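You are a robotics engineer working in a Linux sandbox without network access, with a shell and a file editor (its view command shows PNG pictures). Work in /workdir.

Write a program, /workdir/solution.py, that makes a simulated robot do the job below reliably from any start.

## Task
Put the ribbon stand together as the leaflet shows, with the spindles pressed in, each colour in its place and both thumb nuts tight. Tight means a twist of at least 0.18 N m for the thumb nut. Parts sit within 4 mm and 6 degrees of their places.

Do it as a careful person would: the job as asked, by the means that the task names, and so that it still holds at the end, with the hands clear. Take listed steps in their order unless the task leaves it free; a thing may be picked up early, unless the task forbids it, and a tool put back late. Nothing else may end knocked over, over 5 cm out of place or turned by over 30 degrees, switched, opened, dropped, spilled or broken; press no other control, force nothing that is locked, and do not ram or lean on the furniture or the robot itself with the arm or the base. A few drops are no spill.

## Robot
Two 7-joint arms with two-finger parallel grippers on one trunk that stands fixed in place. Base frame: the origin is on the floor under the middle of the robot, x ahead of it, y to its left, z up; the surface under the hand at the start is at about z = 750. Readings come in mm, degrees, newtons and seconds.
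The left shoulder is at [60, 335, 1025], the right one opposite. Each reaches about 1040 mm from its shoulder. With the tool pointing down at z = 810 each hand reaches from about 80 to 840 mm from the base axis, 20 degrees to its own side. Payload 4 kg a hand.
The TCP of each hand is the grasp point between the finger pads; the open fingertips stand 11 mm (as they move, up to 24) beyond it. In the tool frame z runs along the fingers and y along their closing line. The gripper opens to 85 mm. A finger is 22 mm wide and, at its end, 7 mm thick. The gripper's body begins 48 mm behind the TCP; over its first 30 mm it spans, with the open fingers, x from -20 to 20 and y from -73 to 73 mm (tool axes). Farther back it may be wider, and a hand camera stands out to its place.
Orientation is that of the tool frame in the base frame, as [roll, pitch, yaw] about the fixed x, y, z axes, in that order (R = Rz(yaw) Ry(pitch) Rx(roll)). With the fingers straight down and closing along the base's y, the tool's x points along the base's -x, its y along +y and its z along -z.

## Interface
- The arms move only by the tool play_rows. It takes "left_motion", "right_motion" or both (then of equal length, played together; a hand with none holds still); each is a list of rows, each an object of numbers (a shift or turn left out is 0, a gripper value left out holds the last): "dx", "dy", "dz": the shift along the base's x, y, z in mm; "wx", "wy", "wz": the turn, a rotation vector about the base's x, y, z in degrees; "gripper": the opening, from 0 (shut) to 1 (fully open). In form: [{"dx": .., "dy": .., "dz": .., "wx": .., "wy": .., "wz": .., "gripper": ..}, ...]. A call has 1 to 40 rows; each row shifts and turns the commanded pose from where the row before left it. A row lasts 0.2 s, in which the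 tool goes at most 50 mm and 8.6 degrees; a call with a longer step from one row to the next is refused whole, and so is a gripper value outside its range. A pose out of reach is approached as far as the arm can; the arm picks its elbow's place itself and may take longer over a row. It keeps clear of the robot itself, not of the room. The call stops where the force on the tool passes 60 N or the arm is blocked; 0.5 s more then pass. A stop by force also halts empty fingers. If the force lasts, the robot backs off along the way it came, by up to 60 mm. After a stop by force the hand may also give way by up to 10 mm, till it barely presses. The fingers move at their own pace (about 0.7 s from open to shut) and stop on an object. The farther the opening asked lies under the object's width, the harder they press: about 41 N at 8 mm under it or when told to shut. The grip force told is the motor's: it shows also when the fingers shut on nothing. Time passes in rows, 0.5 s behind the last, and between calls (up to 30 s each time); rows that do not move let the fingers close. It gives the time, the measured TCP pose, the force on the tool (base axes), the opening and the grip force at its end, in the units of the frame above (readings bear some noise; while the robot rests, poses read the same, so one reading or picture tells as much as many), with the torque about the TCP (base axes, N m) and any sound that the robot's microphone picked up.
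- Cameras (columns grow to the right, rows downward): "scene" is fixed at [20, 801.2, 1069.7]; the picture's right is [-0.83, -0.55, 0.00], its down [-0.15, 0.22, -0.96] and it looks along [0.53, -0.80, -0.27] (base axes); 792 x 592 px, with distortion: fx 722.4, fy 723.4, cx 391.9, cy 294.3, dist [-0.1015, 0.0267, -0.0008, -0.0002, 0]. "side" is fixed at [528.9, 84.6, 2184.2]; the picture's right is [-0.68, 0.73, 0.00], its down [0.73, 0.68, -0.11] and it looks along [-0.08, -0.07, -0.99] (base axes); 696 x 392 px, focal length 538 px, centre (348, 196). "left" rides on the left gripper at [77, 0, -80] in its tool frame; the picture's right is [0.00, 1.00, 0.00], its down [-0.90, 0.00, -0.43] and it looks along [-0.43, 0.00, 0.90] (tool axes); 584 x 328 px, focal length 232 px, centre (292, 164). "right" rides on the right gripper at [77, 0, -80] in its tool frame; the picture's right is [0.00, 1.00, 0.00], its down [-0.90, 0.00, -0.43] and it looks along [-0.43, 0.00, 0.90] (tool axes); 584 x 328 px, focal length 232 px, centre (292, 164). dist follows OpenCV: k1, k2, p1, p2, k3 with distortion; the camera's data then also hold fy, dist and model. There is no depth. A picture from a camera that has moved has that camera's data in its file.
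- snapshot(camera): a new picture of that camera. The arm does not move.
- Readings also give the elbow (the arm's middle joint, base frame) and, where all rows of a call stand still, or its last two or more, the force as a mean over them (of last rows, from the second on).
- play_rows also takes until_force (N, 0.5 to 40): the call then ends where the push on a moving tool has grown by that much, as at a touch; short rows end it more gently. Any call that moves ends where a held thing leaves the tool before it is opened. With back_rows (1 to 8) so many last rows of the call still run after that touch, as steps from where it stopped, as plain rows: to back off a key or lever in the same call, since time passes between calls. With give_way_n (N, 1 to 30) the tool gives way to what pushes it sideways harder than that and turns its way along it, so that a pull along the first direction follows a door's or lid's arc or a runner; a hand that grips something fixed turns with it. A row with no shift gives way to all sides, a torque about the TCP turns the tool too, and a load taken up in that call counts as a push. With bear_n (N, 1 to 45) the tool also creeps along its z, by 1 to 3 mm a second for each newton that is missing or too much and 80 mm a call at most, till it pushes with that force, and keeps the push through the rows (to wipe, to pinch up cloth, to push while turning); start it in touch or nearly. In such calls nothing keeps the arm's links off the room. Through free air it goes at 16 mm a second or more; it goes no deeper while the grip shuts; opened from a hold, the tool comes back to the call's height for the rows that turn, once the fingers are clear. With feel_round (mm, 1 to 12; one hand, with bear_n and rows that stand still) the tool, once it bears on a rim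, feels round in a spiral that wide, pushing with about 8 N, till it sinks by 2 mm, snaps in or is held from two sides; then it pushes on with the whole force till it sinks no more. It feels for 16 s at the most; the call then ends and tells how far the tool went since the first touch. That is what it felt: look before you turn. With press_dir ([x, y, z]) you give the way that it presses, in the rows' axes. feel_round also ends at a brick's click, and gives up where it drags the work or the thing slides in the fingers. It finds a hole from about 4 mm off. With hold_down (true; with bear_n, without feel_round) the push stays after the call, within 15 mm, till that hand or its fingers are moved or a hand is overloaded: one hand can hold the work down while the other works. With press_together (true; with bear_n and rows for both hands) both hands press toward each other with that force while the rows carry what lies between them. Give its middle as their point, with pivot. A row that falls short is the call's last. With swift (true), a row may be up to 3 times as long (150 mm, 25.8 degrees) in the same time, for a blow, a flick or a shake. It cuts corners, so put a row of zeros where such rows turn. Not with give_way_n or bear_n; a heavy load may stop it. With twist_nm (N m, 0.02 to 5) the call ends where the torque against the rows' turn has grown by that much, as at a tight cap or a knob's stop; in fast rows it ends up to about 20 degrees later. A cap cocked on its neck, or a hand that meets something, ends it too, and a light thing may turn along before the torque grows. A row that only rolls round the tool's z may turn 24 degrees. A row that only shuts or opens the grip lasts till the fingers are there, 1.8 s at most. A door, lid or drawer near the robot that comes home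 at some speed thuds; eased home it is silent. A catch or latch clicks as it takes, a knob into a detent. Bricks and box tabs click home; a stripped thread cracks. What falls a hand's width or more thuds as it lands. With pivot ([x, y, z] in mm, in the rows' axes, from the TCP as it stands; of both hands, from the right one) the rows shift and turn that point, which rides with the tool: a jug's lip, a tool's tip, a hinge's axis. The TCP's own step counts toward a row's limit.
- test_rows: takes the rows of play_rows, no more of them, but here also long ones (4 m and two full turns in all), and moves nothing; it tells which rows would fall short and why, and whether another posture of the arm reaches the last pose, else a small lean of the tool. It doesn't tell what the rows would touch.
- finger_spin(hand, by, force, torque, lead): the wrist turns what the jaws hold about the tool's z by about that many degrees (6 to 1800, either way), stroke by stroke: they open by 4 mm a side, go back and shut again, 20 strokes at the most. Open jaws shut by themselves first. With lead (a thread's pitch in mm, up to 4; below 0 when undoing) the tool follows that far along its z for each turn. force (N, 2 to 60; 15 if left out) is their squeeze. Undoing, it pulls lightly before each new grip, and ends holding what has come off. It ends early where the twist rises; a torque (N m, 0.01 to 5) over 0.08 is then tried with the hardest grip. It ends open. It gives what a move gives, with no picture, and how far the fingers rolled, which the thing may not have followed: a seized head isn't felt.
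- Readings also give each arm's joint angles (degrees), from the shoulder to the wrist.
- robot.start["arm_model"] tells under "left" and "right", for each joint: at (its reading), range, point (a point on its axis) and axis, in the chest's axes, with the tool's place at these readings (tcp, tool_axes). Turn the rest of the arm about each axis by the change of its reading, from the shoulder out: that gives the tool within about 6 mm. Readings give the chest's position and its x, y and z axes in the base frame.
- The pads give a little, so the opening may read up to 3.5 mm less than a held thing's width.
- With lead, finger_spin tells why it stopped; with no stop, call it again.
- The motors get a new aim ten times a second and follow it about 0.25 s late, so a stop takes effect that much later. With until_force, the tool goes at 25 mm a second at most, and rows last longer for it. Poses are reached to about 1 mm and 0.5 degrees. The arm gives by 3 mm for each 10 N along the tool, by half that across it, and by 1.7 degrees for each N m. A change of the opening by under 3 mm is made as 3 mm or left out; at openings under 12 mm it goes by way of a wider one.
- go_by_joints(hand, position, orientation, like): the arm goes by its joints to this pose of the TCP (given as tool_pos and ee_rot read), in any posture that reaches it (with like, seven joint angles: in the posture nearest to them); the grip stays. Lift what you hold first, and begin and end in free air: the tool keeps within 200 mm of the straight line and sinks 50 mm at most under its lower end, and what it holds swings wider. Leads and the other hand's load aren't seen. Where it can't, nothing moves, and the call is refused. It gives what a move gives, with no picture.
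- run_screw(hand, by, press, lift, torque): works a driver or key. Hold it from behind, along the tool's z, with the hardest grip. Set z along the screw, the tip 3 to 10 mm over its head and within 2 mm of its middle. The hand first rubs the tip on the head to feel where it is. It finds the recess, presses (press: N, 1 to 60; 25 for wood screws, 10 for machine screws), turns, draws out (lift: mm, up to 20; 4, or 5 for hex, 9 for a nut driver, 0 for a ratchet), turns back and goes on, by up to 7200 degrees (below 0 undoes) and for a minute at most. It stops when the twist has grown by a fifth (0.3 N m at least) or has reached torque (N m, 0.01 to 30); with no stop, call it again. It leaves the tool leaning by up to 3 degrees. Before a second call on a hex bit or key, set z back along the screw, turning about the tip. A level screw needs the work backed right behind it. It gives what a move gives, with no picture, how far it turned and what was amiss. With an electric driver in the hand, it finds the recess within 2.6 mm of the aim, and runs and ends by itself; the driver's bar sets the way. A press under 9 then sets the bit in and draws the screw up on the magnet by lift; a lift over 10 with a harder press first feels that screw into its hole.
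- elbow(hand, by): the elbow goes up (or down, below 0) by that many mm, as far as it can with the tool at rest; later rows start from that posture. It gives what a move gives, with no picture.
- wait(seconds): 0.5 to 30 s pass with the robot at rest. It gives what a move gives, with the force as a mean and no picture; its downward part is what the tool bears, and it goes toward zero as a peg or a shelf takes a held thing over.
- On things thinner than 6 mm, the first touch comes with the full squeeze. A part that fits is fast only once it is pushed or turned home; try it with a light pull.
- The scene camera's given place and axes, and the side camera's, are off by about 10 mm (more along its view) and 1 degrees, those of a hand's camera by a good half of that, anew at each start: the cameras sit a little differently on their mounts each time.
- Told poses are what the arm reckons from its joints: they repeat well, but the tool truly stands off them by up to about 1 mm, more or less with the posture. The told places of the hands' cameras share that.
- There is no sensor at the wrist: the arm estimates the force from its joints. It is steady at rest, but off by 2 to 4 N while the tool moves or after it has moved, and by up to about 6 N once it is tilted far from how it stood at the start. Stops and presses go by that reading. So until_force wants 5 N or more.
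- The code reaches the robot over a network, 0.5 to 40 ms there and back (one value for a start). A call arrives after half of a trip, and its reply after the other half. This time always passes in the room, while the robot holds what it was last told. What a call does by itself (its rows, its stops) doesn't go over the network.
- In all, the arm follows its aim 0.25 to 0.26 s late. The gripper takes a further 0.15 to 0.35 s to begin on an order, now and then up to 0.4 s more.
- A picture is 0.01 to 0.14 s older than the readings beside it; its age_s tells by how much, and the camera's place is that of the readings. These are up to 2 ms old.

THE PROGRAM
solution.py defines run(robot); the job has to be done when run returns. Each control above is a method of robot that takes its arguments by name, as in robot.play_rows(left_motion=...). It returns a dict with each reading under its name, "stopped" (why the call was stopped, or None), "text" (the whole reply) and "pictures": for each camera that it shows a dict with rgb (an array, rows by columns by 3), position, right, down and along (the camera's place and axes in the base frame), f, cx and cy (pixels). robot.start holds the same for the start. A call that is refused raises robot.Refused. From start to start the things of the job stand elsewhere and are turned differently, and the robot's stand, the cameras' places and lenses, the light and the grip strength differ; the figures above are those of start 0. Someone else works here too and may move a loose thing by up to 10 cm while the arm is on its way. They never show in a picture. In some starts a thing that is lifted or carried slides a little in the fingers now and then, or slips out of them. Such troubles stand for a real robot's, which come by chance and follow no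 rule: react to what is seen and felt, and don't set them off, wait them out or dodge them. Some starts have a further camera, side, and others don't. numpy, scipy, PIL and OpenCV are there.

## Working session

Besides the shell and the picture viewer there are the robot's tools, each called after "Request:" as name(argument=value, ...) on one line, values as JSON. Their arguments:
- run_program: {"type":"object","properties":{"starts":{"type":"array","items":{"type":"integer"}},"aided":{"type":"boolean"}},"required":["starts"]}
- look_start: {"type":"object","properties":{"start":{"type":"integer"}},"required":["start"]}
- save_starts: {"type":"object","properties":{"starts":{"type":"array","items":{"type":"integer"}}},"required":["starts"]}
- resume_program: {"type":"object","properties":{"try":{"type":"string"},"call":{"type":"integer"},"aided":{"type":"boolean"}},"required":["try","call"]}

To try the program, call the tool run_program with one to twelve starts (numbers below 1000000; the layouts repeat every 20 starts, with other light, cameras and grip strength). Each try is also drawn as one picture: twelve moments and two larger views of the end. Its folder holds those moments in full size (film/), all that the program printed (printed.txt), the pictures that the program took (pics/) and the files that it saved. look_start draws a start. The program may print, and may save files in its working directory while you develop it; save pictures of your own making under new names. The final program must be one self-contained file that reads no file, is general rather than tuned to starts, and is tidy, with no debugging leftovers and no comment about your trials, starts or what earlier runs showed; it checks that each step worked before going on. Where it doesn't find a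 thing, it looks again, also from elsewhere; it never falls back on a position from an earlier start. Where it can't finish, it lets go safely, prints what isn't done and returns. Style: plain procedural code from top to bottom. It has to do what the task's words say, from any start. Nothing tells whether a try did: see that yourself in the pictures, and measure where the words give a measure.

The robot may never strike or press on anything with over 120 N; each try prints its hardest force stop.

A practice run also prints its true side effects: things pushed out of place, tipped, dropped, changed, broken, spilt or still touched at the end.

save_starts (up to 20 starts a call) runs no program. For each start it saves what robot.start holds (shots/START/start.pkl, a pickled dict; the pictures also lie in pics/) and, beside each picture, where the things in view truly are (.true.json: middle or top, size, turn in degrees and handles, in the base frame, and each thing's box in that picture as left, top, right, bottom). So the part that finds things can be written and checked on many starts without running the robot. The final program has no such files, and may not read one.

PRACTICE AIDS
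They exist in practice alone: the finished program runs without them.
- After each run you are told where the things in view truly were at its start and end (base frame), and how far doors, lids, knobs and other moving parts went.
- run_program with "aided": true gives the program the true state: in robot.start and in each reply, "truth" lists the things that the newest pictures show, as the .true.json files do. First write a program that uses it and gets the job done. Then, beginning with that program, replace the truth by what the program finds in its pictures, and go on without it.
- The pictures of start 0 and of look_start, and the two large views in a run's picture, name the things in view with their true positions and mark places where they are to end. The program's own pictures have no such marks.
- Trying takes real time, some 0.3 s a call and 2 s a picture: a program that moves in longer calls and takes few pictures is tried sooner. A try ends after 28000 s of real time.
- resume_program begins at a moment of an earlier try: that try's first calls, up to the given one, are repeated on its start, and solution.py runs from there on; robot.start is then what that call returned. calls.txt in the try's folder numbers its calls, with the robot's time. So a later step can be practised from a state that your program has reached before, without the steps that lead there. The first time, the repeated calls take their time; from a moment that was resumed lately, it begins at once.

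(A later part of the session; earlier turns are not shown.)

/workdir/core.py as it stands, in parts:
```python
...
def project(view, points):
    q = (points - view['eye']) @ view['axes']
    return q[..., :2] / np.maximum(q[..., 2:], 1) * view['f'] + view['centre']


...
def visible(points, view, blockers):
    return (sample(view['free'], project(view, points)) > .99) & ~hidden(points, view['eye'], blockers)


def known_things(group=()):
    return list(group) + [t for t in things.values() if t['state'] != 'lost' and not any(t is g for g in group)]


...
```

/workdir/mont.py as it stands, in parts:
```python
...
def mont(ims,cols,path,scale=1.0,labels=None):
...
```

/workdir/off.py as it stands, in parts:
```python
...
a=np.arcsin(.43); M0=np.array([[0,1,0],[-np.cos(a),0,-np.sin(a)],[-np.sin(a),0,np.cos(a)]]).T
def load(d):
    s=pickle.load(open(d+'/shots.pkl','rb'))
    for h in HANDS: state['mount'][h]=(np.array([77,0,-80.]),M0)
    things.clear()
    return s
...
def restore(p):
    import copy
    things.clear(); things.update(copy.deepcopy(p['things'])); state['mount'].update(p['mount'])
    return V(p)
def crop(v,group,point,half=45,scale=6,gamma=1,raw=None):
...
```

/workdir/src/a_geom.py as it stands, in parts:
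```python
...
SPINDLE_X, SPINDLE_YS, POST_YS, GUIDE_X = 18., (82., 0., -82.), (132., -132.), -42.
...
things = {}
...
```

```bash
cd /workdir && cat src/f_job.py
```

```text
# ---------------------------------------------------------------- the job

def list_parts():
    """Enters the stand and, in the leaflet's order, each part with its seat on the stand."""
    seats = [(f'spindle {i + 1}', 'spindle', (SPINDLE_X, y, SPINDLE_FOOT)) for i, y in enumerate(SPINDLE_YS)]
    for level, (stack, y) in itertools.product(range(4), zip(STACKS, SPINDLE_YS)):
        below = sum(SPOOL_HEIGHTS[colour] for colour in stack[:level])
        seats += [(colour, colour, (SPINDLE_X, y, COLLAR_TOP + below)) for colour in stack[level:level + 1]]
    seats += [('guide', 'guide', (GUIDE_X, 0, BASE_TOP)), ('bar', 'bar', (SPINDLE_X, 0, POST_TOP))]
    seats += [(f'nut {i + 1}', 'nut', (SPINDLE_X, y, STUD_TOP - 4)) for i, y in enumerate(POST_YS)]
    things.clear()
    things['stand'] = dict(name='stand', kind='stand', state='lost')
    for name, kind, seat in seats:
        things[name] = dict(name=name, kind=kind, seat=np.array(seat, float), state='lost', failures=[], fast=kind not in ('spindle', 'nut'))
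    return list(things.values())[1:]


def take_readings(robot):
    """Notes where the hands and their cameras are at the start."""
    state.update(robot=robot, reading=robot.start, working=None)
    for hand in HANDS:
        arm = robot.start['arm_model'][hand]
        state['aim'][hand] = np.array([0, 0, 0, math.copysign(180, arm['at'][6] * arm['axis'][6][2]), 0, 0])
        pose = state['aim'][hand] = measured(hand)
        picture, tool = robot.start['pictures'][hand], tool_axes(pose)
        axes = Rotation.from_matrix(np.array([picture['right'], picture['down'], picture['along']]).T).as_matrix()
        state['mount'][hand] = (picture['position'] - pose[:3]) @ tool, tool.T @ axes


def survey():
    """Looks over the table, calibrates both hand cameras on the spools, and finds the stand and the parts."""
    views, spools, regions = {}, {}, {}
    for hand, y in zip(HANDS, (320, -200)):
        plain_posture(hand, np.array([540, y, 1020, 0, 25, 0.]))
        views[hand] = [look(hand)]
        find_spools(views[hand], WORKSPACE, spools)
    places = np.array([spool['at'] for spool in spools.values()]).reshape(-1, 3)
    for hand, side in zip(HANDS, (1, -1)):
        own = places[side * (places[:, 1] - places[:, 1].mean()) > 0] if len(places) > 5 else []
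        if not len(own):
            return False
        middle, state['working'] = np.median(own, 0), None
        views[hand] += look_round(hand, middle + [20, 0, 20], [(-65, 25), (0, 0), (65, 25)], 930)
        if calibrate(hand, views[hand]) > .6:
            views[hand] = look_round(hand, middle + [20, 0, 20], [(75, 10), (30, 25), (-30, 0), (-75, 20)], 930)
            if calibrate(hand, views[hand]) > 1:
                return False
        regions[hand] = (middle[0] - 120, middle[0] + 220, middle[1] - 190, middle[1] + 190)
    park('left')
    for name in ('stand', 'bar'):
        spot(things[name], views['left'] + views['right'], WORKSPACE)
    spools = {}
    for hand in HANDS:
        find_spools(views[hand], regions[hand], spools)
    for colour, found in spools.items():
        note(things[colour], found)
    for kind in ('guide', 'spindle', 'nut'):
        found = sorted((thing for hand in HANDS for thing in find(kind, views[hand], regions[hand])), key=lambda thing: -thing['quality'])
        for thing in (thing for thing in things.values() if thing['kind'] == kind):
            if found:
                note(thing, found[0])
                found = [other for other in found if np.linalg.norm(other['at'] - thing['at']) > 22]
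    return all([search(thing) for thing in things.values() if thing['state'] == 'lost'])


def nearer_hand(point):
    return min(HANDS, key=lambda hand: np.linalg.norm(point - SHOULDERS[hand]))


def search(thing):
    """Looks for a thing from two sides: first about where it was last, then all over the table."""
    others = [other['at'] for other in known_things()]
    x, y, _ = np.median(others, 0) if others else (500, 50, 0)
    places = [thing['at']] if 'at' in thing else []
    places += [np.array([x + dx, y + dy, TRAY]) for dy in (0, 300, -280) for dx in (-60, 90)]
    for place in places:
        hand, place = nearer_hand(place), np.r_[place[:2], TRAY + 20]
        views = look_round(hand, place, [(azimuth(hand, place) + turn, 15) for turn in (-40, 40)], 960)
        if spot(thing, views, around(place, 280 if SHAPES[thing['kind']]['boxes'] else 170)):
            return True
    return False


def take(thing, plan):
    """Picks a thing up, looking at it twice on the way down. Leaves it held, or else loose or lost."""
    hand, width = plan['hand'], GRIPS[thing['kind']][0]
    planned, top = thing['at'], thing['at'][2] + max(SHAPES[thing['kind']]['edges'][:, 2])
    middle = np.r_[planned[:2], (planned[2] + top) / 2]
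    if not travel(hand, viewpoint(hand, middle, CLEAR + 35, *plan['take'][3:5]), width=width + ROOM_TO_TAKE + 20):
        thing['failures'].append((hand, plan['take']))
        return
    for near in (False, True):
        if not spot(thing, [look(hand)], around(planned, 260 if SHAPES[thing['kind']]['boxes'] else 160)):
            thing['failures'].append((hand, plan['take']))
            return
        pose = grip_pose(thing, plan['offset'], square_yaw(thing, plan['take'][3]), plan['lean'])
        if np.abs(pose - plan['take']).max() > 6:
            return
        if near:
            move(hand, [at_least(pose, top + 36)], width=width + ROOM_TO_TAKE)
            move(hand, [pose], step=5, until_force=8)
        else:
            move(hand, [at_least(pose, CLEAR + 30), at_least(pose, top + 42)], step=22, width=width + ROOM_TO_TAKE)
    short = measured(hand)[2] - pose[2]
    if 1.5 < short < 5:
        move(hand, [raised(state['aim'][hand], 1.5)])
    if short < 5 and np.abs(measured(hand) - pose)[[0, 1, 3]].max() < 3:
        set_fingers(hand, 0)
        if holds(hand, thing):
            now = measured(hand)
            tool = tool_axes(now)
            centred = ((thing['at'] - now[:3]) @ tool) * [1, 0, 1]
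            turn = about_z(now[3] - square_yaw(thing, now[3]))
            thing.update(state='held', hand=hand, grip=(centred, tool.T @ turn @ thing['axes']), origin=pose, blocked=False)
            move(hand, [raised(pose, 22)], step=8)
            return
        set_fingers(hand, width + ROOM_TO_TAKE)
    thing['failures'].append((hand, plan['take']))
    move(hand, [at_least(state['aim'][hand], CLEAR + 30)], step=20)


def seat_pose(thing, near):
    """The pose, turned like the given one, in which the held thing sits on its seat."""
    offset, axes = thing['grip']
    tool, stand = tool_axes(near), things['stand']
    upright = Rotation.align_vectors([UP], [tool @ axes[:, 2]])[0].as_matrix()
    tool = upright @ tool
    if SHAPES[thing['kind']]['boxes']:
        tool = about_z(wrapped(2 * (heading(stand['axes'][:, 0]) - heading(tool @ axes[:, 0]))) / 2) @ tool
    return pose_of(seated(thing)['at'] - tool @ offset, tool, near[3])


def line_up(thing, plan, height):
    """Measures the held thing against the stand in one picture and brings it over its seat, its foot at this height.

    Returns the pose that seats it, or None if the thing isn't there."""
    hand = plan['hand']
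    if thing['state'] != 'held':
        return None
    view = look(hand)
    spot_in_hand(thing, view)
    if not spot_stand([view]):
        return None
    pose = seat_pose(thing, plan['leave'])
    above = raised(pose, height - thing['seat'][2])
    if np.abs(above - state['aim'][hand])[[0, 1, 3]].max() > 15:
        return None
    move(hand, [at_least(above, state['aim'][hand][2]), above], step=20)
    return pose if thing['state'] == 'held' and np.abs(measured(hand) - above).max() < 3 else None


def lower(hand, pose, force):
    """Goes down to a pose, or till something stays in the way. Returns how far above the pose the hand ends."""
    for _ in range(3):
        before = measured(hand)[2]
        if move(hand, [pose], step=5, until_force=force) or abs(measured(hand)[2] - before) < 1.5 or measured(hand)[2] - pose[2] < 2:
            break
        stopped_at = measured(hand)[2]
        move(hand, [raised(state['aim'][hand], 3)])
        move(hand, [at_least(pose, stopped_at - 4)], step=2, until_force=force)
        if measured(hand)[2] > stopped_at - 1.5:
            break
    return measured(hand)[2] - pose[2]


def insert(thing, plan, pose):
    """Lowers the held thing into its seat, feeling for the hole if it lands beside it. Returns whether it is in."""
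    hand, kind, snaps = plan['hand'], thing['kind'], state['snaps']
    depth = ENTRIES[kind] - thing['seat'][2]
    goal = raised(pose, plan['drop'] or -.5)
    entered = pose[2] + depth - min(10, max(2.2, depth * .4))
    lower(hand, goal, 7)
    if measured(hand)[2] > entered and thing['state'] == 'held':
        bear(hand, 20 if kind == 'spindle' else 9, feel_round=4 if kind == 'spindle' else 3)
        if kind != 'spindle' and goal[2] + 2 < measured(hand)[2] < entered:
            lower(hand, np.r_[state['aim'][hand][:2], goal[2], state['aim'][hand][3:]], 7)
    if thing['state'] != 'held' or (measured(hand)[2] > entered and state['snaps'] == snaps):
        thing['blocked'] = True
        return False
    if kind == 'spindle':
        for force in (26, 32, 38, 44):
            if state['snaps'] == snaps:
                bear(hand, force)
        thing['fast'] = state['snaps'] > snaps
    return True


def place(thing, plan):
    """Carries the held thing to its seat and lets go of it there. Leaves it placed, or else still held or lost."""
    hand, entry = plan['hand'], ENTRIES[thing['kind']]
    options = leave_options(hand, thing, plan['offset'], plan['lean'])
    if options:
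        _, plan['leave'], plan['drop'] = min(options, key=lambda option: option[0] + abs(option[1][3] - plan['leave'][3]) / 150)
    pose = None
    if options and travel(hand, raised(seat_pose(thing, plan['leave']), CLEAR - TABLE - thing['seat'][2])):
        for height in (entry + 12, entry + 4)[thing['kind'] in SPOOL_HEIGHTS:]:
            pose = line_up(thing, plan, height)
            if pose is None:
                break
    if pose is None:
        thing['failures'].append((hand, plan['leave']))
    elif insert(thing, plan, pose):
        set_fingers(hand, GRIPS[thing['kind']][0] + ROOM_TO_LEAVE)
        thing.update(seated(thing), state='placed')
    move(hand, [at_least(state['aim'][hand], CLEAR + 30)], step=20)


def seen_seated(thing, hand):
    """Looks whether a thing sits on its seat."""
    yaw = state['aim'][hand][3]
    for turn in (0, 50):
        yaw += turn * np.sign(azimuth(hand, thing['at']) - yaw)
        views = look_round(hand, thing['at'] + 20 * UP, [(yaw, state['aim'][hand][4])], CLEAR + 45)
        if spot_stand(views):
            trial, thing['state'] = dict(thing), 'lost'
            trial['quality'], trial['seen'] = fit([trial], views, flat_moves(trial), 1)
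            thing['state'] = 'placed'
            if looks_right(trial, views, expected=True) and np.linalg.norm(trial['at'] - thing['at']) < 3:
                return True
    return False


def screwed_down(nut, by):
    """Notes that a nut has gone down its stud by this much, as far as the bar lets it."""
    nut['seat'][2] = max(POST_TOP + 12, nut['seat'][2] - by)
    nut.update(seated(nut))


def felt_twists(hand, stroke):
    """Makes a stroke step by step, and returns the torque against it at each step."""
    twists = []
    for pose in stroke:
        move(hand, [pose], rest=0)
        twists.append(state['reading'][hand + '_torque'][2])
    return twists


def turn_leaning(nut, hand, lean, first, last):
    """Screws a nut down with a leaning hand, stroke by stroke, till it twists back firmly. Returns whether it did."""
    yaws = np.linspace(first, last, math.ceil((first - last) / 7.5) + 1)
    stroke = [grip_pose(nut, 0, yaw, lean) for yaw in yaws]
    free, twists = np.mean(felt_twists(hand, stroke[1:])), []
    for count in range(int(3300 / (first - last))):
        screwed_down(nut, (first - last) / 360)
        stroke = [grip_pose(nut, 0, yaw, lean) for yaw in yaws]
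        move(hand, stroke[::-1], rest=0)
        set_fingers(hand, 0)
        if not holds(hand, nut):
            break
        if nut['seat'][2] < POST_TOP + 12.6 or count < 2:
            twists += felt_twists(hand, stroke[1:])
        else:
            move(hand, stroke[1:], rest=0)
        if not holds(hand, nut):
            break
        set_fingers(hand, GRIPS['nut'][0] + 10)
        if nut['seat'][2] == POST_TOP + 12 and np.mean(twists[-24:]) - free > .17:
            return True
    return False


def spin_upright(nut, hand):
    """Screws a nut down with an upright hand till the twist says that it is tight. Returns whether it did."""
    for _ in range(5):
        before = measured(hand)[2]
        state['reading'] = state['robot'].finger_spin(hand=hand, by=900, torque=.25, lead=1, force=25)
        state['aim'][hand][3] = azimuth(hand, nut['at'])
        state['aim'][hand] = measured(hand)
        screwed_down(nut, before - measured(hand)[2])
        if state['reading']['stopped']:
            break
    return 'twist' in str(state['reading']['stopped']) and nut['seat'][2] < POST_TOP + 14


def tighten(nut):
    """Screws a nut that sits on its stud down tight. Returns whether it is."""
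    strokes = choose_strokes(nut)
    if not strokes:
        return False
    lean, hand, first, last = strokes
    yaw = first if lean else (first + last) / 2
    travel(hand, raised(grip_pose(nut, 0, yaw, lean), 35), width=GRIPS['nut'][0] + ROOM_TO_TAKE)
    if not spot_stand([look(hand)]):
        return False
    pose = grip_pose(nut, 0, yaw, lean)
    move(hand, [raised(pose, 15)])
    tight = lower(hand, pose, 8) < 3 and (turn_leaning(nut, hand, lean, first, last) if lean else spin_upright(nut, hand))
    set_fingers(hand, GRIPS['nut'][0] + ROOM_TO_TAKE)
    move(hand, [at_least(state['aim'][hand], CLEAR + 40)], step=20)
    return tight


def fit_part(thing):
    """Brings one part from wherever it is to its seat. Returns whether it is there."""
    plan = None
    for _ in range(10):
        if thing['state'] == 'lost' and not search(thing):
            return False
        if thing['state'] == 'loose':
            plan = choose_grip(thing)
            if plan is None:
                return False
            take(thing, plan)
        if thing['state'] == 'held':
            place(thing, plan)
        if thing['state'] == 'placed':
            if seen_seated(thing, plan['hand']):
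                return True
            thing['state'] = 'lost'
    return False


def let_go():
    """Sets down what is still held where it was taken, and draws the working hand back."""
    for thing in things.values():
        if thing['state'] == 'held':
            hand = thing['hand']
            travel(hand, raised(thing['origin'], 25))
            lower(hand, thing['origin'], 7)
            set_fingers(hand, GRIPS[thing['kind']][0] + ROOM_TO_TAKE)
    if state['working']:
        park(state['working'])


def run(robot):
    parts = list_parts()
    take_readings(robot)
    try:
        for part in parts if survey() else []:
            if not fit_part(part):
                break
            if part['kind'] == 'nut':
                part['fast'] = tighten(part) or tighten(part)
    except robot.Refused as refusal:
        print('The robot refused a move:', refusal)
    let_go()
    undone = [part['name'] + (' (not fast)' if part['state'] == 'placed' else '') for part in parts
              if part['state'] != 'placed' or not part['fast']]
    print('Not done: ' + ', '.join(undone) if undone else 'The ribbon stand is put together.')
```

```bash
cd /workdir && cat src/z_dev.py build.sh ed.py lg.sh sec.sh off.py mont.py t40.py t15.py; ls runs | tail -20
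```

```text
# ---- development logging (not part of the final program)
import pickle as _pickle, time as _time, traceback as _tb, copy as _copy
np.set_printoptions(precision=1, suppress=True, linewidth=200)
_L, _S = [], []
def _log(*a):
    _L.append(f"{state['reading']['clock']:7.1f} " + ' '.join(map(str, a)))
def _wrap(name, before=None, after=None):
    f = globals()[name]
    def g(*a, **k):
        if before: before(*a, **k)
        r = f(*a, **k)
        if after: after(r, *a, **k)
        return r
    globals()[name] = g
def _extra():
    r = state['reading']
    return ' '.join(l for l in r['text'].split('\n') if not l.startswith(('clock', 'left_', 'right_', 'chest', 'left joints', 'right joints')))[:200]
def _moved(r, hand, poses, **k):
    rd = state['reading']
    _log('  move', hand[0], poses[-1], 'err', measured(hand) - poses[-1], 'F', rd[hand + '_ft_force'], 'o', opening(hand), 'el', np.round(rd[hand + '_joint angles']).astype(int), k.get('until_force', ''), _extra())
_wrap('move', after=_moved)
_wrap('plain_posture', after=lambda r, h, p: _moved(r, h, [p]))
_wrap('set_fingers', after=lambda r, h, w: _log('  fingers', h[0], w, '->', opening(h), 'Tz', state['reading'][h + '_torque'][2], _extra()))
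_wrap('bear', after=lambda r, h, f, **k: _log('  bear', h[0], f, k, r, measured(h), _extra()))
def _truth(thing):
    key = {'stand': 'base', 'bar': 'top bar'}.get(thing['kind'], thing['kind'])
    ts = [t for t in state.get('truth') or [] if key in t['name']]
    if not ts or 'at' not in thing: return ''
    h = {'stand': 137, 'spindle': 119, 'bar': 12, 'guide': 40}.get(thing['kind']) or SPOOL_HEIGHTS.get(thing['kind'], 14)
    c = thing['at'] + thing['axes'][:, 2] * h / 2
    t = min(ts, key=lambda t: np.linalg.norm(c - t['centre']))
    return f"vs truth {c - t['centre']} tilt {t.get('tilt')}"
def _look(hand):
    r = state['robot'].snapshot(camera=hand)
    p = r['pictures'][hand]
    state['truth'] = r.get('truth')
    _S.append(dict(p, cam=hand, truth=r.get('truth'), pose=measured(hand), opening=opening(hand), things=_copy.deepcopy(things), mount=dict(state['mount']), clock=state['reading']['clock'], tag=_tb.extract_stack()[-2].name))
    _log('  look', len(_S) - 1, hand[0], _S[-1]['tag'])
    return make_view(hand, p, measured(hand), opening(hand))
look = _look
_Q = [None]
_wrap('fit', after=lambda r, *a: _Q.__setitem__(0, f'q{r[0]:.2f} n{r[1]}'))
def _tilt(t): return round(math.degrees(math.acos(min(1, t['axes'][2, 2]))), 1)
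_wrap('spot', after=lambda r, t, *a: _log(' spot', t['name'], r, t.get('at'), f"q{t.get('quality', 0):.2f}", _Q[0], _truth(t)))
_wrap('spot_stand', after=lambda r, v: _log(' stand', r, things['stand']['at'], round(heading(things['stand']['axes'][:, 0]), 2), _Q[0], _truth(things['stand'])))
_G = [None]
_wrap('spot_in_hand', before=lambda t, v: _G.__setitem__(0, t['at']), after=lambda r, t, v: _log(' inhand', t['name'], r, 'shift', (t['at'] - _G[0]) @ tool_axes(v['pose']), 'tilt', _tilt(t), _Q[0], _truth(t)))
_wrap('calibrate', after=lambda r, h, v: _log(' calibrate', h, round(r, 2), state['mount'][h][0]))
_wrap('choose_grip', after=lambda r, t: _log('PLAN', t['name'], r))
_wrap('survey', after=lambda r: _log('SURVEY', r, [(t['name'], t['at'].round(), round(t['quality'], 2)) for t in things.values() if 'at' in t]))
_wrap('search', before=lambda t: _log('SEARCH', t['name']))
_wrap('take', after=lambda r, t, p: _log('TAKE', t['name'], t['state']))
_wrap('place', after=lambda r, t, p: _log('PLACE', t['name'], t['state'], t.get('fast', '')))
_wrap('seen_seated', after=lambda r, t, h: _log('SEATED', t['name'], r, _Q[0], _truth(t)))
_wrap('spin_upright', after=lambda r, t, h: _log(' spin', r, measured(h), _extra()))
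_wrap('felt_twists', after=lambda r, h, s: _log(' TWISTS', r, round(np.mean(r), 3), opening(h)))
_wrap('tighten', after=lambda r, t: _log('TIGHT', t['name'], r))
_run = run
def run(robot):
    try:
        _run(robot)
    except BaseException:
        _L.append(_tb.format_exc()); print(_tb.format_exc()[-600:])
    open('log.txt', 'w').write('\n'.join(_L) + '\n')
    _pickle.dump(_S, open('shots.pkl', 'wb'))
    print('clock', state['reading']['clock'], 'pictures', len(_S))
#!/bin/bash
cd /workdir; cat src/[a-y]_*.py > core.py
if [ "$1" = dev ]; then cat core.py src/z_dev.py > solution.py; fi
if [ "$1" = final ]; then cp core.py solution.py; fi
def sub(path, old, new):
    path='/workdir/src/'+path; s=open(path).read(); assert s.count(old)==1,(path,old[:60],s.count(old)); open(path,'w').write(s.replace(old,new))
def between(path, a, b, new):
    path='/workdir/src/'+path; s=open(path).read(); i=s.index(a); j=s.index(b,i) if b else len(s); open(path,'w').write(s[:i]+new+s[j:])
#!/bin/bash
# compact view of a log: lg.sh dir from to
sed -n "${2:-1},${3:-9999}p" $1/log.txt | sed -E 's/ el \[[^]]*\]//; s/stopped in row [0-9]+ \((left|right) hand\): /STOP /; s/the force on the tool changed.*/force/; s/array|np.float64//g; s/ +/ /g; s/\[ /[/g; s/\. / /g' | cut -c1-${W:-190}
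#!/bin/bash
# sec.sh run 'from pattern' lines
n=$(grep -n "$2" runs/$1/log.txt | head -1 | cut -d: -f1); ./lg.sh runs/$1 $((n+${4:-0})) $((n+$3))
import pickle,glob,time,numpy as np,cv2
from core import *
import core
from mont import mont
np.set_printoptions(precision=2,suppress=True,linewidth=170)
a=np.arcsin(.43); M0=np.array([[0,1,0],[-np.cos(a),0,-np.sin(a)],[-np.sin(a),0,np.cos(a)]]).T
def load(d):
    s=pickle.load(open(d+'/shots.pkl','rb'))
    for h in HANDS: state['mount'][h]=(np.array([77,0,-80.]),M0)
    things.clear()
    return s
def V(p): return make_view(p['cam'],p,p['pose'],p['opening'])
def truth(s):
    T={}
    for p in s:
        for t in p['truth'] or []: T[t['name'],tuple(t['centre'])]=t
    return list(T.values())
def draw(v,group,scale=2,blockers=None):
    im=cv2.resize(v['rgb'].clip(0,255).astype(np.uint8),None,fx=scale,fy=scale,interpolation=cv2.INTER_CUBIC)
    cs,_=cv2.findContours((cv2.resize(v['free'],None,fx=scale,fy=scale)>.5).astype(np.uint8),cv2.RETR_LIST,cv2.CHAIN_APPROX_SIMPLE); cv2.drawContours(im,cs,-1,(255,0,255),1)
    for t in group:
        P,_=contour(t,v['eye']); k=visible(P,v,known_things(group))
        for q in project(v,P[k]): cv2.circle(im,tuple((((q+.5)*scale-.5)*16).round().astype(int)),12,(0,255,255),-1,cv2.LINE_AA,4)
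    return im
def restore(p):
    import copy
    things.clear(); things.update(copy.deepcopy(p['things'])); state['mount'].update(p['mount'])
    return V(p)
def crop(v,group,point,half=45,scale=6,gamma=1,raw=None):
    c=project(v,point).round().astype(int)
    src=v['rgb'] if raw is None else raw.astype(np.float32)
    im=cv2.getRectSubPix((255*(src/255).clip(0,1)**gamma).astype(np.uint8),(2*half+1,2*half+1),tuple(map(float,c)))
    im=cv2.resize(im,None,fx=scale,fy=scale,interpolation=cv2.INTER_CUBIC)
    for t in group:
        P,_=contour(t,v['eye']); k=visible(P,v,known_things(group))
        for q in project(v,P[k])-c+half: cv2.circle(im,tuple((((q+.5)*scale-.5)*16).round().astype(int)),20,(255,0,0),-1,cv2.LINE_AA,4)
    return im
import cv2,numpy as np
def mont(ims,cols,path,scale=1.0,labels=None):
    out=[]
    for i,a in enumerate(ims):
        a=np.ascontiguousarray(a)
        if a.dtype!=np.uint8: a=np.clip(a,0,255).astype(np.uint8)
        if a.ndim==2: a=cv2.cvtColor(a,cv2.COLOR_GRAY2RGB)
        if scale!=1: a=cv2.resize(a,None,fx=scale,fy=scale,interpolation=cv2.INTER_CUBIC if scale>1 else cv2.INTER_AREA)
        a=a.copy()
        t=str(labels[i]) if labels is not None else str(i)
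        cv2.putText(a,t,(4,14),cv2.FONT_HERSHEY_SIMPLEX,0.45,(0,0,0),3); cv2.putText(a,t,(4,14),cv2.FONT_HERSHEY_SIMPLEX,0.45,(255,255,0),1)
        out.append(a)
    H=max(a.shape[0] for a in out); W=max(a.shape[1] for a in out)
    rows=(len(out)+cols-1)//cols
    M=np.zeros((rows*H,cols*W,3),np.uint8)
    for i,a in enumerate(out): M[i//cols*H:i//cols*H+a.shape[0],i%cols*W:i%cols*W+a.shape[1]]=a
    cv2.imwrite(path,M[...,::-1])
from off import *
for d in sorted(glob.glob('runs/015_*'))+['runs/014_start40','runs/014_start43','runs/014_start51']:
    s=load(d); out=d[-2:]+' '
    idx=[i for i,p in enumerate(s) if p['things']['brown']['state']=='placed' and p['things']['guide']['state']!='placed' and p['tag'] in('take','line_up')]
    for i in idx[:4]:
        v=restore(s[i]); g=things['guide']; t=[t for t in s[i]['truth'] if 'guide' in t['name']][0]
        if g['state']=='held':
            g['blocked']=False
            # start from a pick-up estimate that is 1 mm off
            e=(g['at']+20*g['axes'][:,2]-t['centre'])@g['axes']; g['at']=g['at']-g['axes'][:,1]*(e[1]-1)
            spot_in_hand(g,v); q=0
        else: spot(g,[v],around(g['at'],200)); q=g['quality']
        e=(g['at']+20*g['axes'][:,2]-t['centre'])@g['axes']
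        out+=f" | {e[0]:4.1f} {e[1]:4.1f} {e[2]:4.1f} q{q:.2f} t{np.degrees(np.arccos(min(1,g['axes'][2,2]))):.1f}/{t['tilt']}"
    print(out)
from off import *
import tr,sys
def parts():
    seats=[('spindle %d'%(i+1),'spindle',(SPINDLE_X,y,SPINDLE_FOOT)) for i,y in enumerate(SPINDLE_YS)]
    for level in range(4):
        for stack,y in zip(STACKS,SPINDLE_YS):
            if level<len(stack): seats.append((stack[level],stack[level],(SPINDLE_X,y,COLLAR_TOP+sum(SPOOL_HEIGHTS[c] for c in stack[:level]))))
    return seats+[('guide','guide',(GUIDE_X,0,BASE_TOP)),('bar','bar',(SPINDLE_X,0,POST_TOP))]+[('nut %d'%(i+1),'nut',(SPINDLE_X,y,133)) for i,y in enumerate(POST_YS)]
for i in map(int,sys.argv[1:]):
    T=tr.things(i); things.clear()
    def get(n): return [t for t in T if n in t['name']]
    def mk(kind,t,z,turn=0): return dict(kind=kind,at=np.r_[t['centre'][:2],z].astype(float),axes=about_z(t['yaw']+90 if kind in('stand','bar','guide') else 0),state='loose',failures=[])
    things['stand']=mk('stand',get('base')[0],750)
    sp=sorted(get('spindle'),key=lambda t:t['centre'][1]); s0=np.array(sp[0]['centre'],float)
    d=np.array(sp[-1]['centre'])-s0; R=about_z(heading(d)-90)
    for name,kind,seat in parts():
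        if kind=='spindle': t=mk(kind,sp[int(name[-1])-1],754)
        elif kind=='nut': t=mk(kind,dict(centre=s0+R@[(5,-55,0),(-35,-90,0)][int(name[-1])-1]),754)
        else: t=mk(kind,get({'bar':'top bar'}.get(kind,kind))[0],750 if kind=='bar' else 754)
        t['seat']=np.array(seat); things[name]=t
    out=[]; t0=time.time()
    for name,kind,seat in parts():
        p=choose_grip(things[name])
        out.append(f"{name[:3]}:"+('NONE' if p is None else f"{p['hand'][0]}{p['lean']}/{p['take'][3]:.0f}/{p['leave'][3]:.0f}"+(f"d{p['drop']:.0f}" if p['drop']>1 else '')+f"c{p['cost']:.0f}"))
        things[name].update(seated(things[name]),state='placed')
        if kind=='nut':
            c=choose_strokes(things[name]); out.append('T:'+('NONE' if c is None else f'{c[1][0]}{c[0]}/{c[2]-c[3]:.0f}'))
    print(i,things['stand']['at'][:2],f"{heading(things['stand']['axes'][:,0]):.0f} {time.time()-t0:.0f}s",' '.join(out),flush=True)
013_start51
013_start52
014_start40
014_start41
014_start43
014_start44
014_start51
014_start52
015_start61
015_start62
015_start64
015_start65
015_start66
015_start67
015_start68
015_start69
015_start71
015_start72
015_start73
015_start76
```

```bash
cd /workdir && ls runs/015_start64 runs/015_start64/film; ./sec.sh 015_start64 'PLAN guide' 60
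```

```text
runs/015_start64:
calls.txt
film
film.png
log.txt
pics
printed.txt
shots.pkl
solution.py

runs/015_start64/film:
00_0s.png
01_31s.png
02_74s.png
03_98s.png
04_138s.png
05_176s.png
06_245s.png
07_307s.png
08_428s.png
09_586s.png
10_879s.png
11_949s.png
 424.8 PLAN guide {'hand': 'left', 'offset': -41, 'lean': 0, 'take': ([488.4, -124.6, 807.2, -90 , 0 , 0 ]), 'leave': ([502 , 83.9, 823.7, 1 , 0 , 0 ]), 'drop': (2.819172749314191), 'cost': 
 428.4 move l [485.6 -161.9 934 -90 0 0 ] err [-0 -0.1 -0.3 0.1 0.2 0.3] F [0.6, 1.0, -1.5] o 44.0 
 428.4 look 65 l take
 428.4 spot guide True [487.8 -165.2 754 ] q0.64 q0.64 n198 vs truth [-0.2 -0.2 0 ] tilt 0
 430.8 move l [487.7 -124.2 836 -89.8 0 0 ] err [0.1 -0.4 0.2 0 -0.1 -0.2] F [-0.2, 1.1, -0.9] o 24.0 
 430.8 look 66 l take
 430.8 spot guide True [487.4 -162 754 ] q0.64 q0.64 n161 vs truth [-0.6 3 0 ] tilt 0
 431.8 move l [487.4 -121 830 -89.9 0 0 ] err [0.4 0 0 0.1 -0 -0.2] F [0.9, 1.0, -0.8] o 24.0 
 433.5 move l [487.4 -121 807.2 -89.9 0 0 ] err [0.7 0.3 -0.3 0 -0.1 -0.1] F [0.3, -1.3, -0.5] o 24.0 8 
 434.8 fingers l 0 -> 8.0 Tz 0.0 
 436.1 move l [487.4 -121 829.2 -89.9 0 0 ] err [-0.2 0 0.4 0 -0.1 -0.1] F [0.8, 0.3, 0.6] o 8.0 
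 436.1 TAKE guide held
 437.9 move l [487.3 -121 951.8 -89.9 -0 -0 ] err [-0.2 -0.1 -0.4 0 0 -0.1] F [0.3, -0.1, -1.2] o 8.0 
 441.2 move l [501.7 83.9 952 1 -0.1 -0.1] err [0.1 0.5 -0.4 -0 -0.1 0.4] F [-0.2, 0.7, -0.7] o 8.0 
 441.2 look 67 l line_up
 441.2 inhand guide True shift [-0.9 0.2 4 ] tilt 1.4 q0.75 n56 vs truth [-3.4 0 -2.5] tilt 3
 441.2 stand True [542.3 126.3 750 ] 91.07 q0.64 n502 vs truth [0.3 -0.7 0.5] tilt 0
 443.6 move l [501.5 83.9 852.1 1 1.1 -0.1] err [-0.5 -0.1 -0.4 0 0.1 0.1] F [0.6, 0.7, -1.0] o 8.0 
 443.6 look 68 l line_up
 443.6 inhand guide True shift [-0.3 -0.1 -0 ] tilt 0.1 q0.86 n66 vs truth [-1.6 -0.7 2.7] tilt 5
 443.6 stand True [542.7 126.3 750 ] 91.68 q0.49 n261 vs truth [0.7 -0.7 0.5] tilt 0
 445.2 move l [502.6 83.3 844.1 1.6 1.1 -0.1] err [-2.2 -0.5 1.2 -0.2 0.3 0.1] F [-6.5, -1.2, 2.6] o 8.0 
 446.6 move l [502.6 83.3 829.4 1.6 1.1 -0.1] err [1.3 0.8 7.8 -0.3 0.1 0.1] F [-0.2, 0.4, 1.3] o 8.0 7 STOP force
 447.5 move l [503.9 84.1 840.2 1.3 1.2 0 ] err [-1 -0.6 0.4 0.5 -0.1 -0 ] F [0.7, 0.1, 0.7] o 8.0 
 449.0 move l [502.6 83.3 833.2 1.6 1.1 -0.1] err [0.1 0.7 1 -0 0.3 0.4] F [1.2, 3.3, 2.7] o 8.0 7 
 449.9 move l [502.6 83.3 829.4 1.6 1.1 -0.1] err [0.1 0.5 1.8 0.2 0.6 -0 ] F [-0.4, 3.9, 5.1] o 8.4 7 
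 451.5 fingers l 16 -> 16.4 Tz 0.0 
 453.2 move l [502.7 83.5 929 1.7 1.4 -0.1] err [-0.8 -0.5 -0.6 0.4 -0.4 -0.3] F [0.4, -0.2, -0.5] o 16.4 
 453.2 PLACE guide placed True
 454.9 move l [535.1 81.2 944 1.9 1.2 0 ] err [0.1 -0.4 -1.2 0.1 -0.5 0 ] F [0.7, -0.4, 1.4] o 84.8 
 454.9 look 69 l look_round
 454.9 stand True [542 126.8 750 ] 90.96 q0.60 n846 vs truth [0 -0.2 0.5] tilt 0
 454.9 SEATED guide True q0.71 n210 vs truth [-5.3 -1.2 -7.5] tilt 4
 454.9 PLAN bar {'hand': 'left', 'offset': 0, 'lean': 0, 'take': ([321.7, 136.6, 777.6, -83.6, 0 , 0 ]), 'leave': ([541.7, 144.8, 892.6, 1 , 0 , 0 ]), 'drop': (0.0), 'cost': (1.3307739737884
 458.3 move l [319.1 134.4 934 -83.6 0 0 ] err [0.7 -0.2 -0.6 -0.1 -0 -0.2] F [1.6, 0.7, 0.0] o 64.0 
 458.3 look 70 l take
 458.3 spot bar True [320.9 137.9 750 ] q0.88 q0.88 n201 vs truth [-0.1 0.9 0 ] tilt 0
 460.7 move l [320.9 137.9 804 -83.8 0 0 ] err [-0.8 -0.8 -0.2 0.1 -0.1 -0.2] F [1.6, 1.0, 0.8] o 44.0 
 460.7 look 71 l take
 460.7 spot bar True [320.7 137.4 750 ] q0.90 q0.90 n150 vs truth [-0.3 0.4 0 ] tilt 0
 461.7 move l [320.7 137.4 798 -83.8 0 0 ] err [0.1 -0 0 0.1 -0.1 -0.2] F [1.2, 1.2, 0.7] o 44.0 
 463.4 move l [320.7 137.4 777.6 -83.8 0 0 ] err [0.4 -0 -0.2 0.1 -0.1 -0.2] F [0.1, 0.7, -0.4] o 44.0 8 
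 465.2 fingers l 0 -> 28.0 Tz -0.04 
 466.6 move l [320.7 137.4 799.6 -83.8 0 0 ] err [0.1 0.1 -0.4 -0.2 0.3 -0.1] F [0.0, 1.3, -1.4] o 28.0 
 466.6 TAKE bar held
 468.5 move l [320.7 137.5 927 -83.9 0.1 -0 ] err [-0.3 -0.6 0.9 -0.1 0.2 0 ] F [0.0, 0.2, -0.9] o 28.0 
 472.4 move l [542 144.8 926.7 1 0.3 -0.1] err [0.1 -0.4 0.8 0.1 -0.1 0.3] F [1.4, 0.9, 0.1] o 28.0 
 472.4 look 72 l line_up
 472.4 inhand bar True shift [-0.3 0.2 -0 ] tilt 0.3 q0.70 n89 vs truth [-0.5 0.3 -0.2] tilt 0
 472.4 stand True [546.1 125 750 ] 90.35 q0.45 n269 vs truth [4.1 -2 0.5] tilt 0
 474.0 move l [546.5 143.3 926.7 0.1 0.3 -0.1] err [-0 0.1 0.3 0 -0.1 0.3] F [0.8, 0.6, -1.0] o 28.0 
 474.0 look 73 l line_up
 474.0 inhand bar True shift [0.3 0 0 ] tilt 0.3 q0.71 n90 vs truth [0.2 -0.8 0.3] tilt 0
 474.0 stand True [544.8 126 750 ] 90.25 q0.46 n261 vs truth [2.8 -1 0.5] tilt 0
 475.6 move l [544.9 144.2 918.7 -0 0.3 -0.1] err [-0.1 0.5 0.6 0.1 0.1 -0.2] F [-0.1, 0.4, -0.2] o 28.0 
 476.9 move l [544.9 144.2 892.2 -0 0.3 -0.1] err [-0.5 0.8 22.3 0.1 0.1 -0.1] F [-0.3, 0.0, -0.7] o 28.0 7 STOP force
 477.8 move l [544.4 145 917.5 0.1 0.4 -0.2] err [0.2 -1.1 -0.1 0 0 -0.1] F [0.1, -1.1, -2.0] o 28.0 
 479.4 move l [544.9 144.2 910.5 -0 0.3 -0.1] err [-0 -0.1 4.1 -0.4 0.1 -0.1] F [0.6, -1.5, -0.7] o 28.0 7 STOP force
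 485.8 bear l 9 {'feel_round': 3} None [540.5 144.5 904 0 1.2 -0.3] the left tool went since the first touch: [-4.6, 0.4, -10.8] STOP it sank and bears again, or is held from two sides; the 
 486.8 move l [540.5 144.5 892.2 0 1.2 -0.3] err [0.3 0 11.8 0 0 -0.1] F [-1.6, 1.1, 0.9] o 28.0 7 STOP force
 487.9 fingers l 36 -> 36.4 Tz 0.07 
```

View /workdir/start0/pics/000_scene.png

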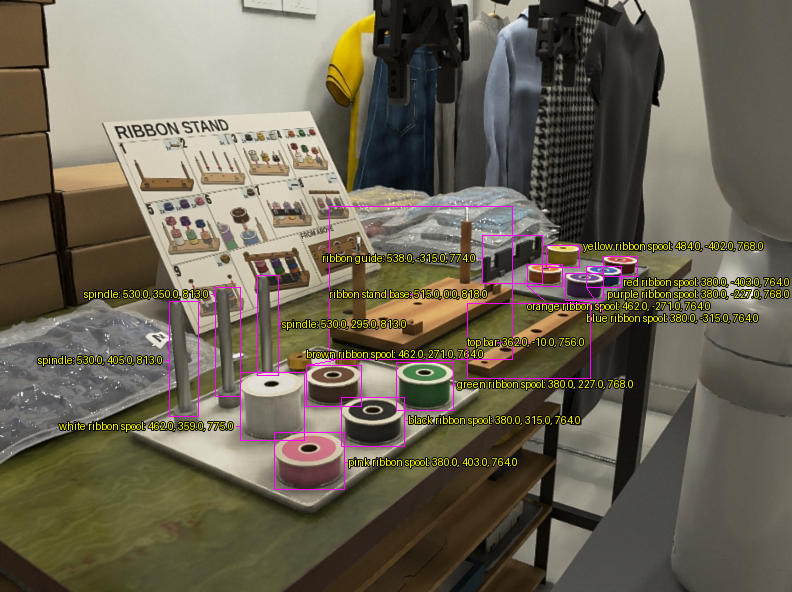

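```bash
cd /workdir && grep -h "SEATED guide" runs/015_*/log.txt runs/014_*/log.txt | cut -c1-120; cat > t41.py <<'E'
from off import *
ims=[];lab=[]
for d in ['runs/015_start71','runs/015_start68','runs/015_start62','runs/015_start66']:
    s=load(d); best=[]
    for i,p in enumerate(s):
        if 'at' not in p['things']['stand'] or p['things']['guide']['state']=='placed': continue
        v=restore(p); st=things['stand']
        for y in (-105,105):
            P=st['at']+st['axes']@[GUIDE_X,y,34]
            if visible(P[None],v,known_things())[0]:
                px=project(v,P)
                if 30<px[0]<554 and 30<px[1]<298: best.append((((P-v['eye'])@v['axes'])[2],i,P))
    best.sort(key=lambda b:b[0])
    for dist,i,P in best[:3]:
        v=restore(s[i]); ims.append(crop(v,[],P,32,6,.8,s[i]['rgb'])); lab.append(f'{d[-2:]} {i} {dist:.0f}')
mont(ims,4,'v/a.png',labels=lab)
E
python t41.py
```

```text
  477.4 SEATED guide True q0.70 n199 vs truth [-4.7 -1.2 -7.5] tilt 4
  602.9 SEATED guide True q0.76 n197 vs truth [-0.3 -5.9 -7.5] tilt 4
  454.9 SEATED guide True q0.71 n210 vs truth [-5.3 -1.2 -7.5] tilt 4
  472.5 SEATED guide True q0.81 n199 vs truth [ 0.4 -7.5 -7.5] tilt 4
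  456.2 SEATED guide True q0.68 n193 vs truth [ 0.2 -4.7 -7.5] tilt 4
  459.3 SEATED guide True q0.75 n200 vs truth [-0.4 -5.4 -7.5] tilt 4
  457.8 SEATED guide True q0.75 n216 vs truth [ 0.2  1.3 -0.5] tilt 0
  460.0 SEATED guide True q0.78 n217 vs truth [ 0.  -2.8 -7.5] tilt 4
  447.2 SEATED guide True q0.73 n191 vs truth [-0.4  0.2 -0.5] tilt 0
  430.0 SEATED guide True q0.67 n211 vs truth [ 0.   1.  -0.5] tilt 0
  469.8 SEATED guide True q0.65 n189 vs truth [ 0.5  0.7 -0.9] tilt 0
  456.8 SEATED guide True q0.65 n201 vs truth [-1.4  1.4 -1.4] tilt 0
  451.5 SEATED guide True q0.56 n179 vs truth [-0.2 -1.2 -0.4] tilt 0
```

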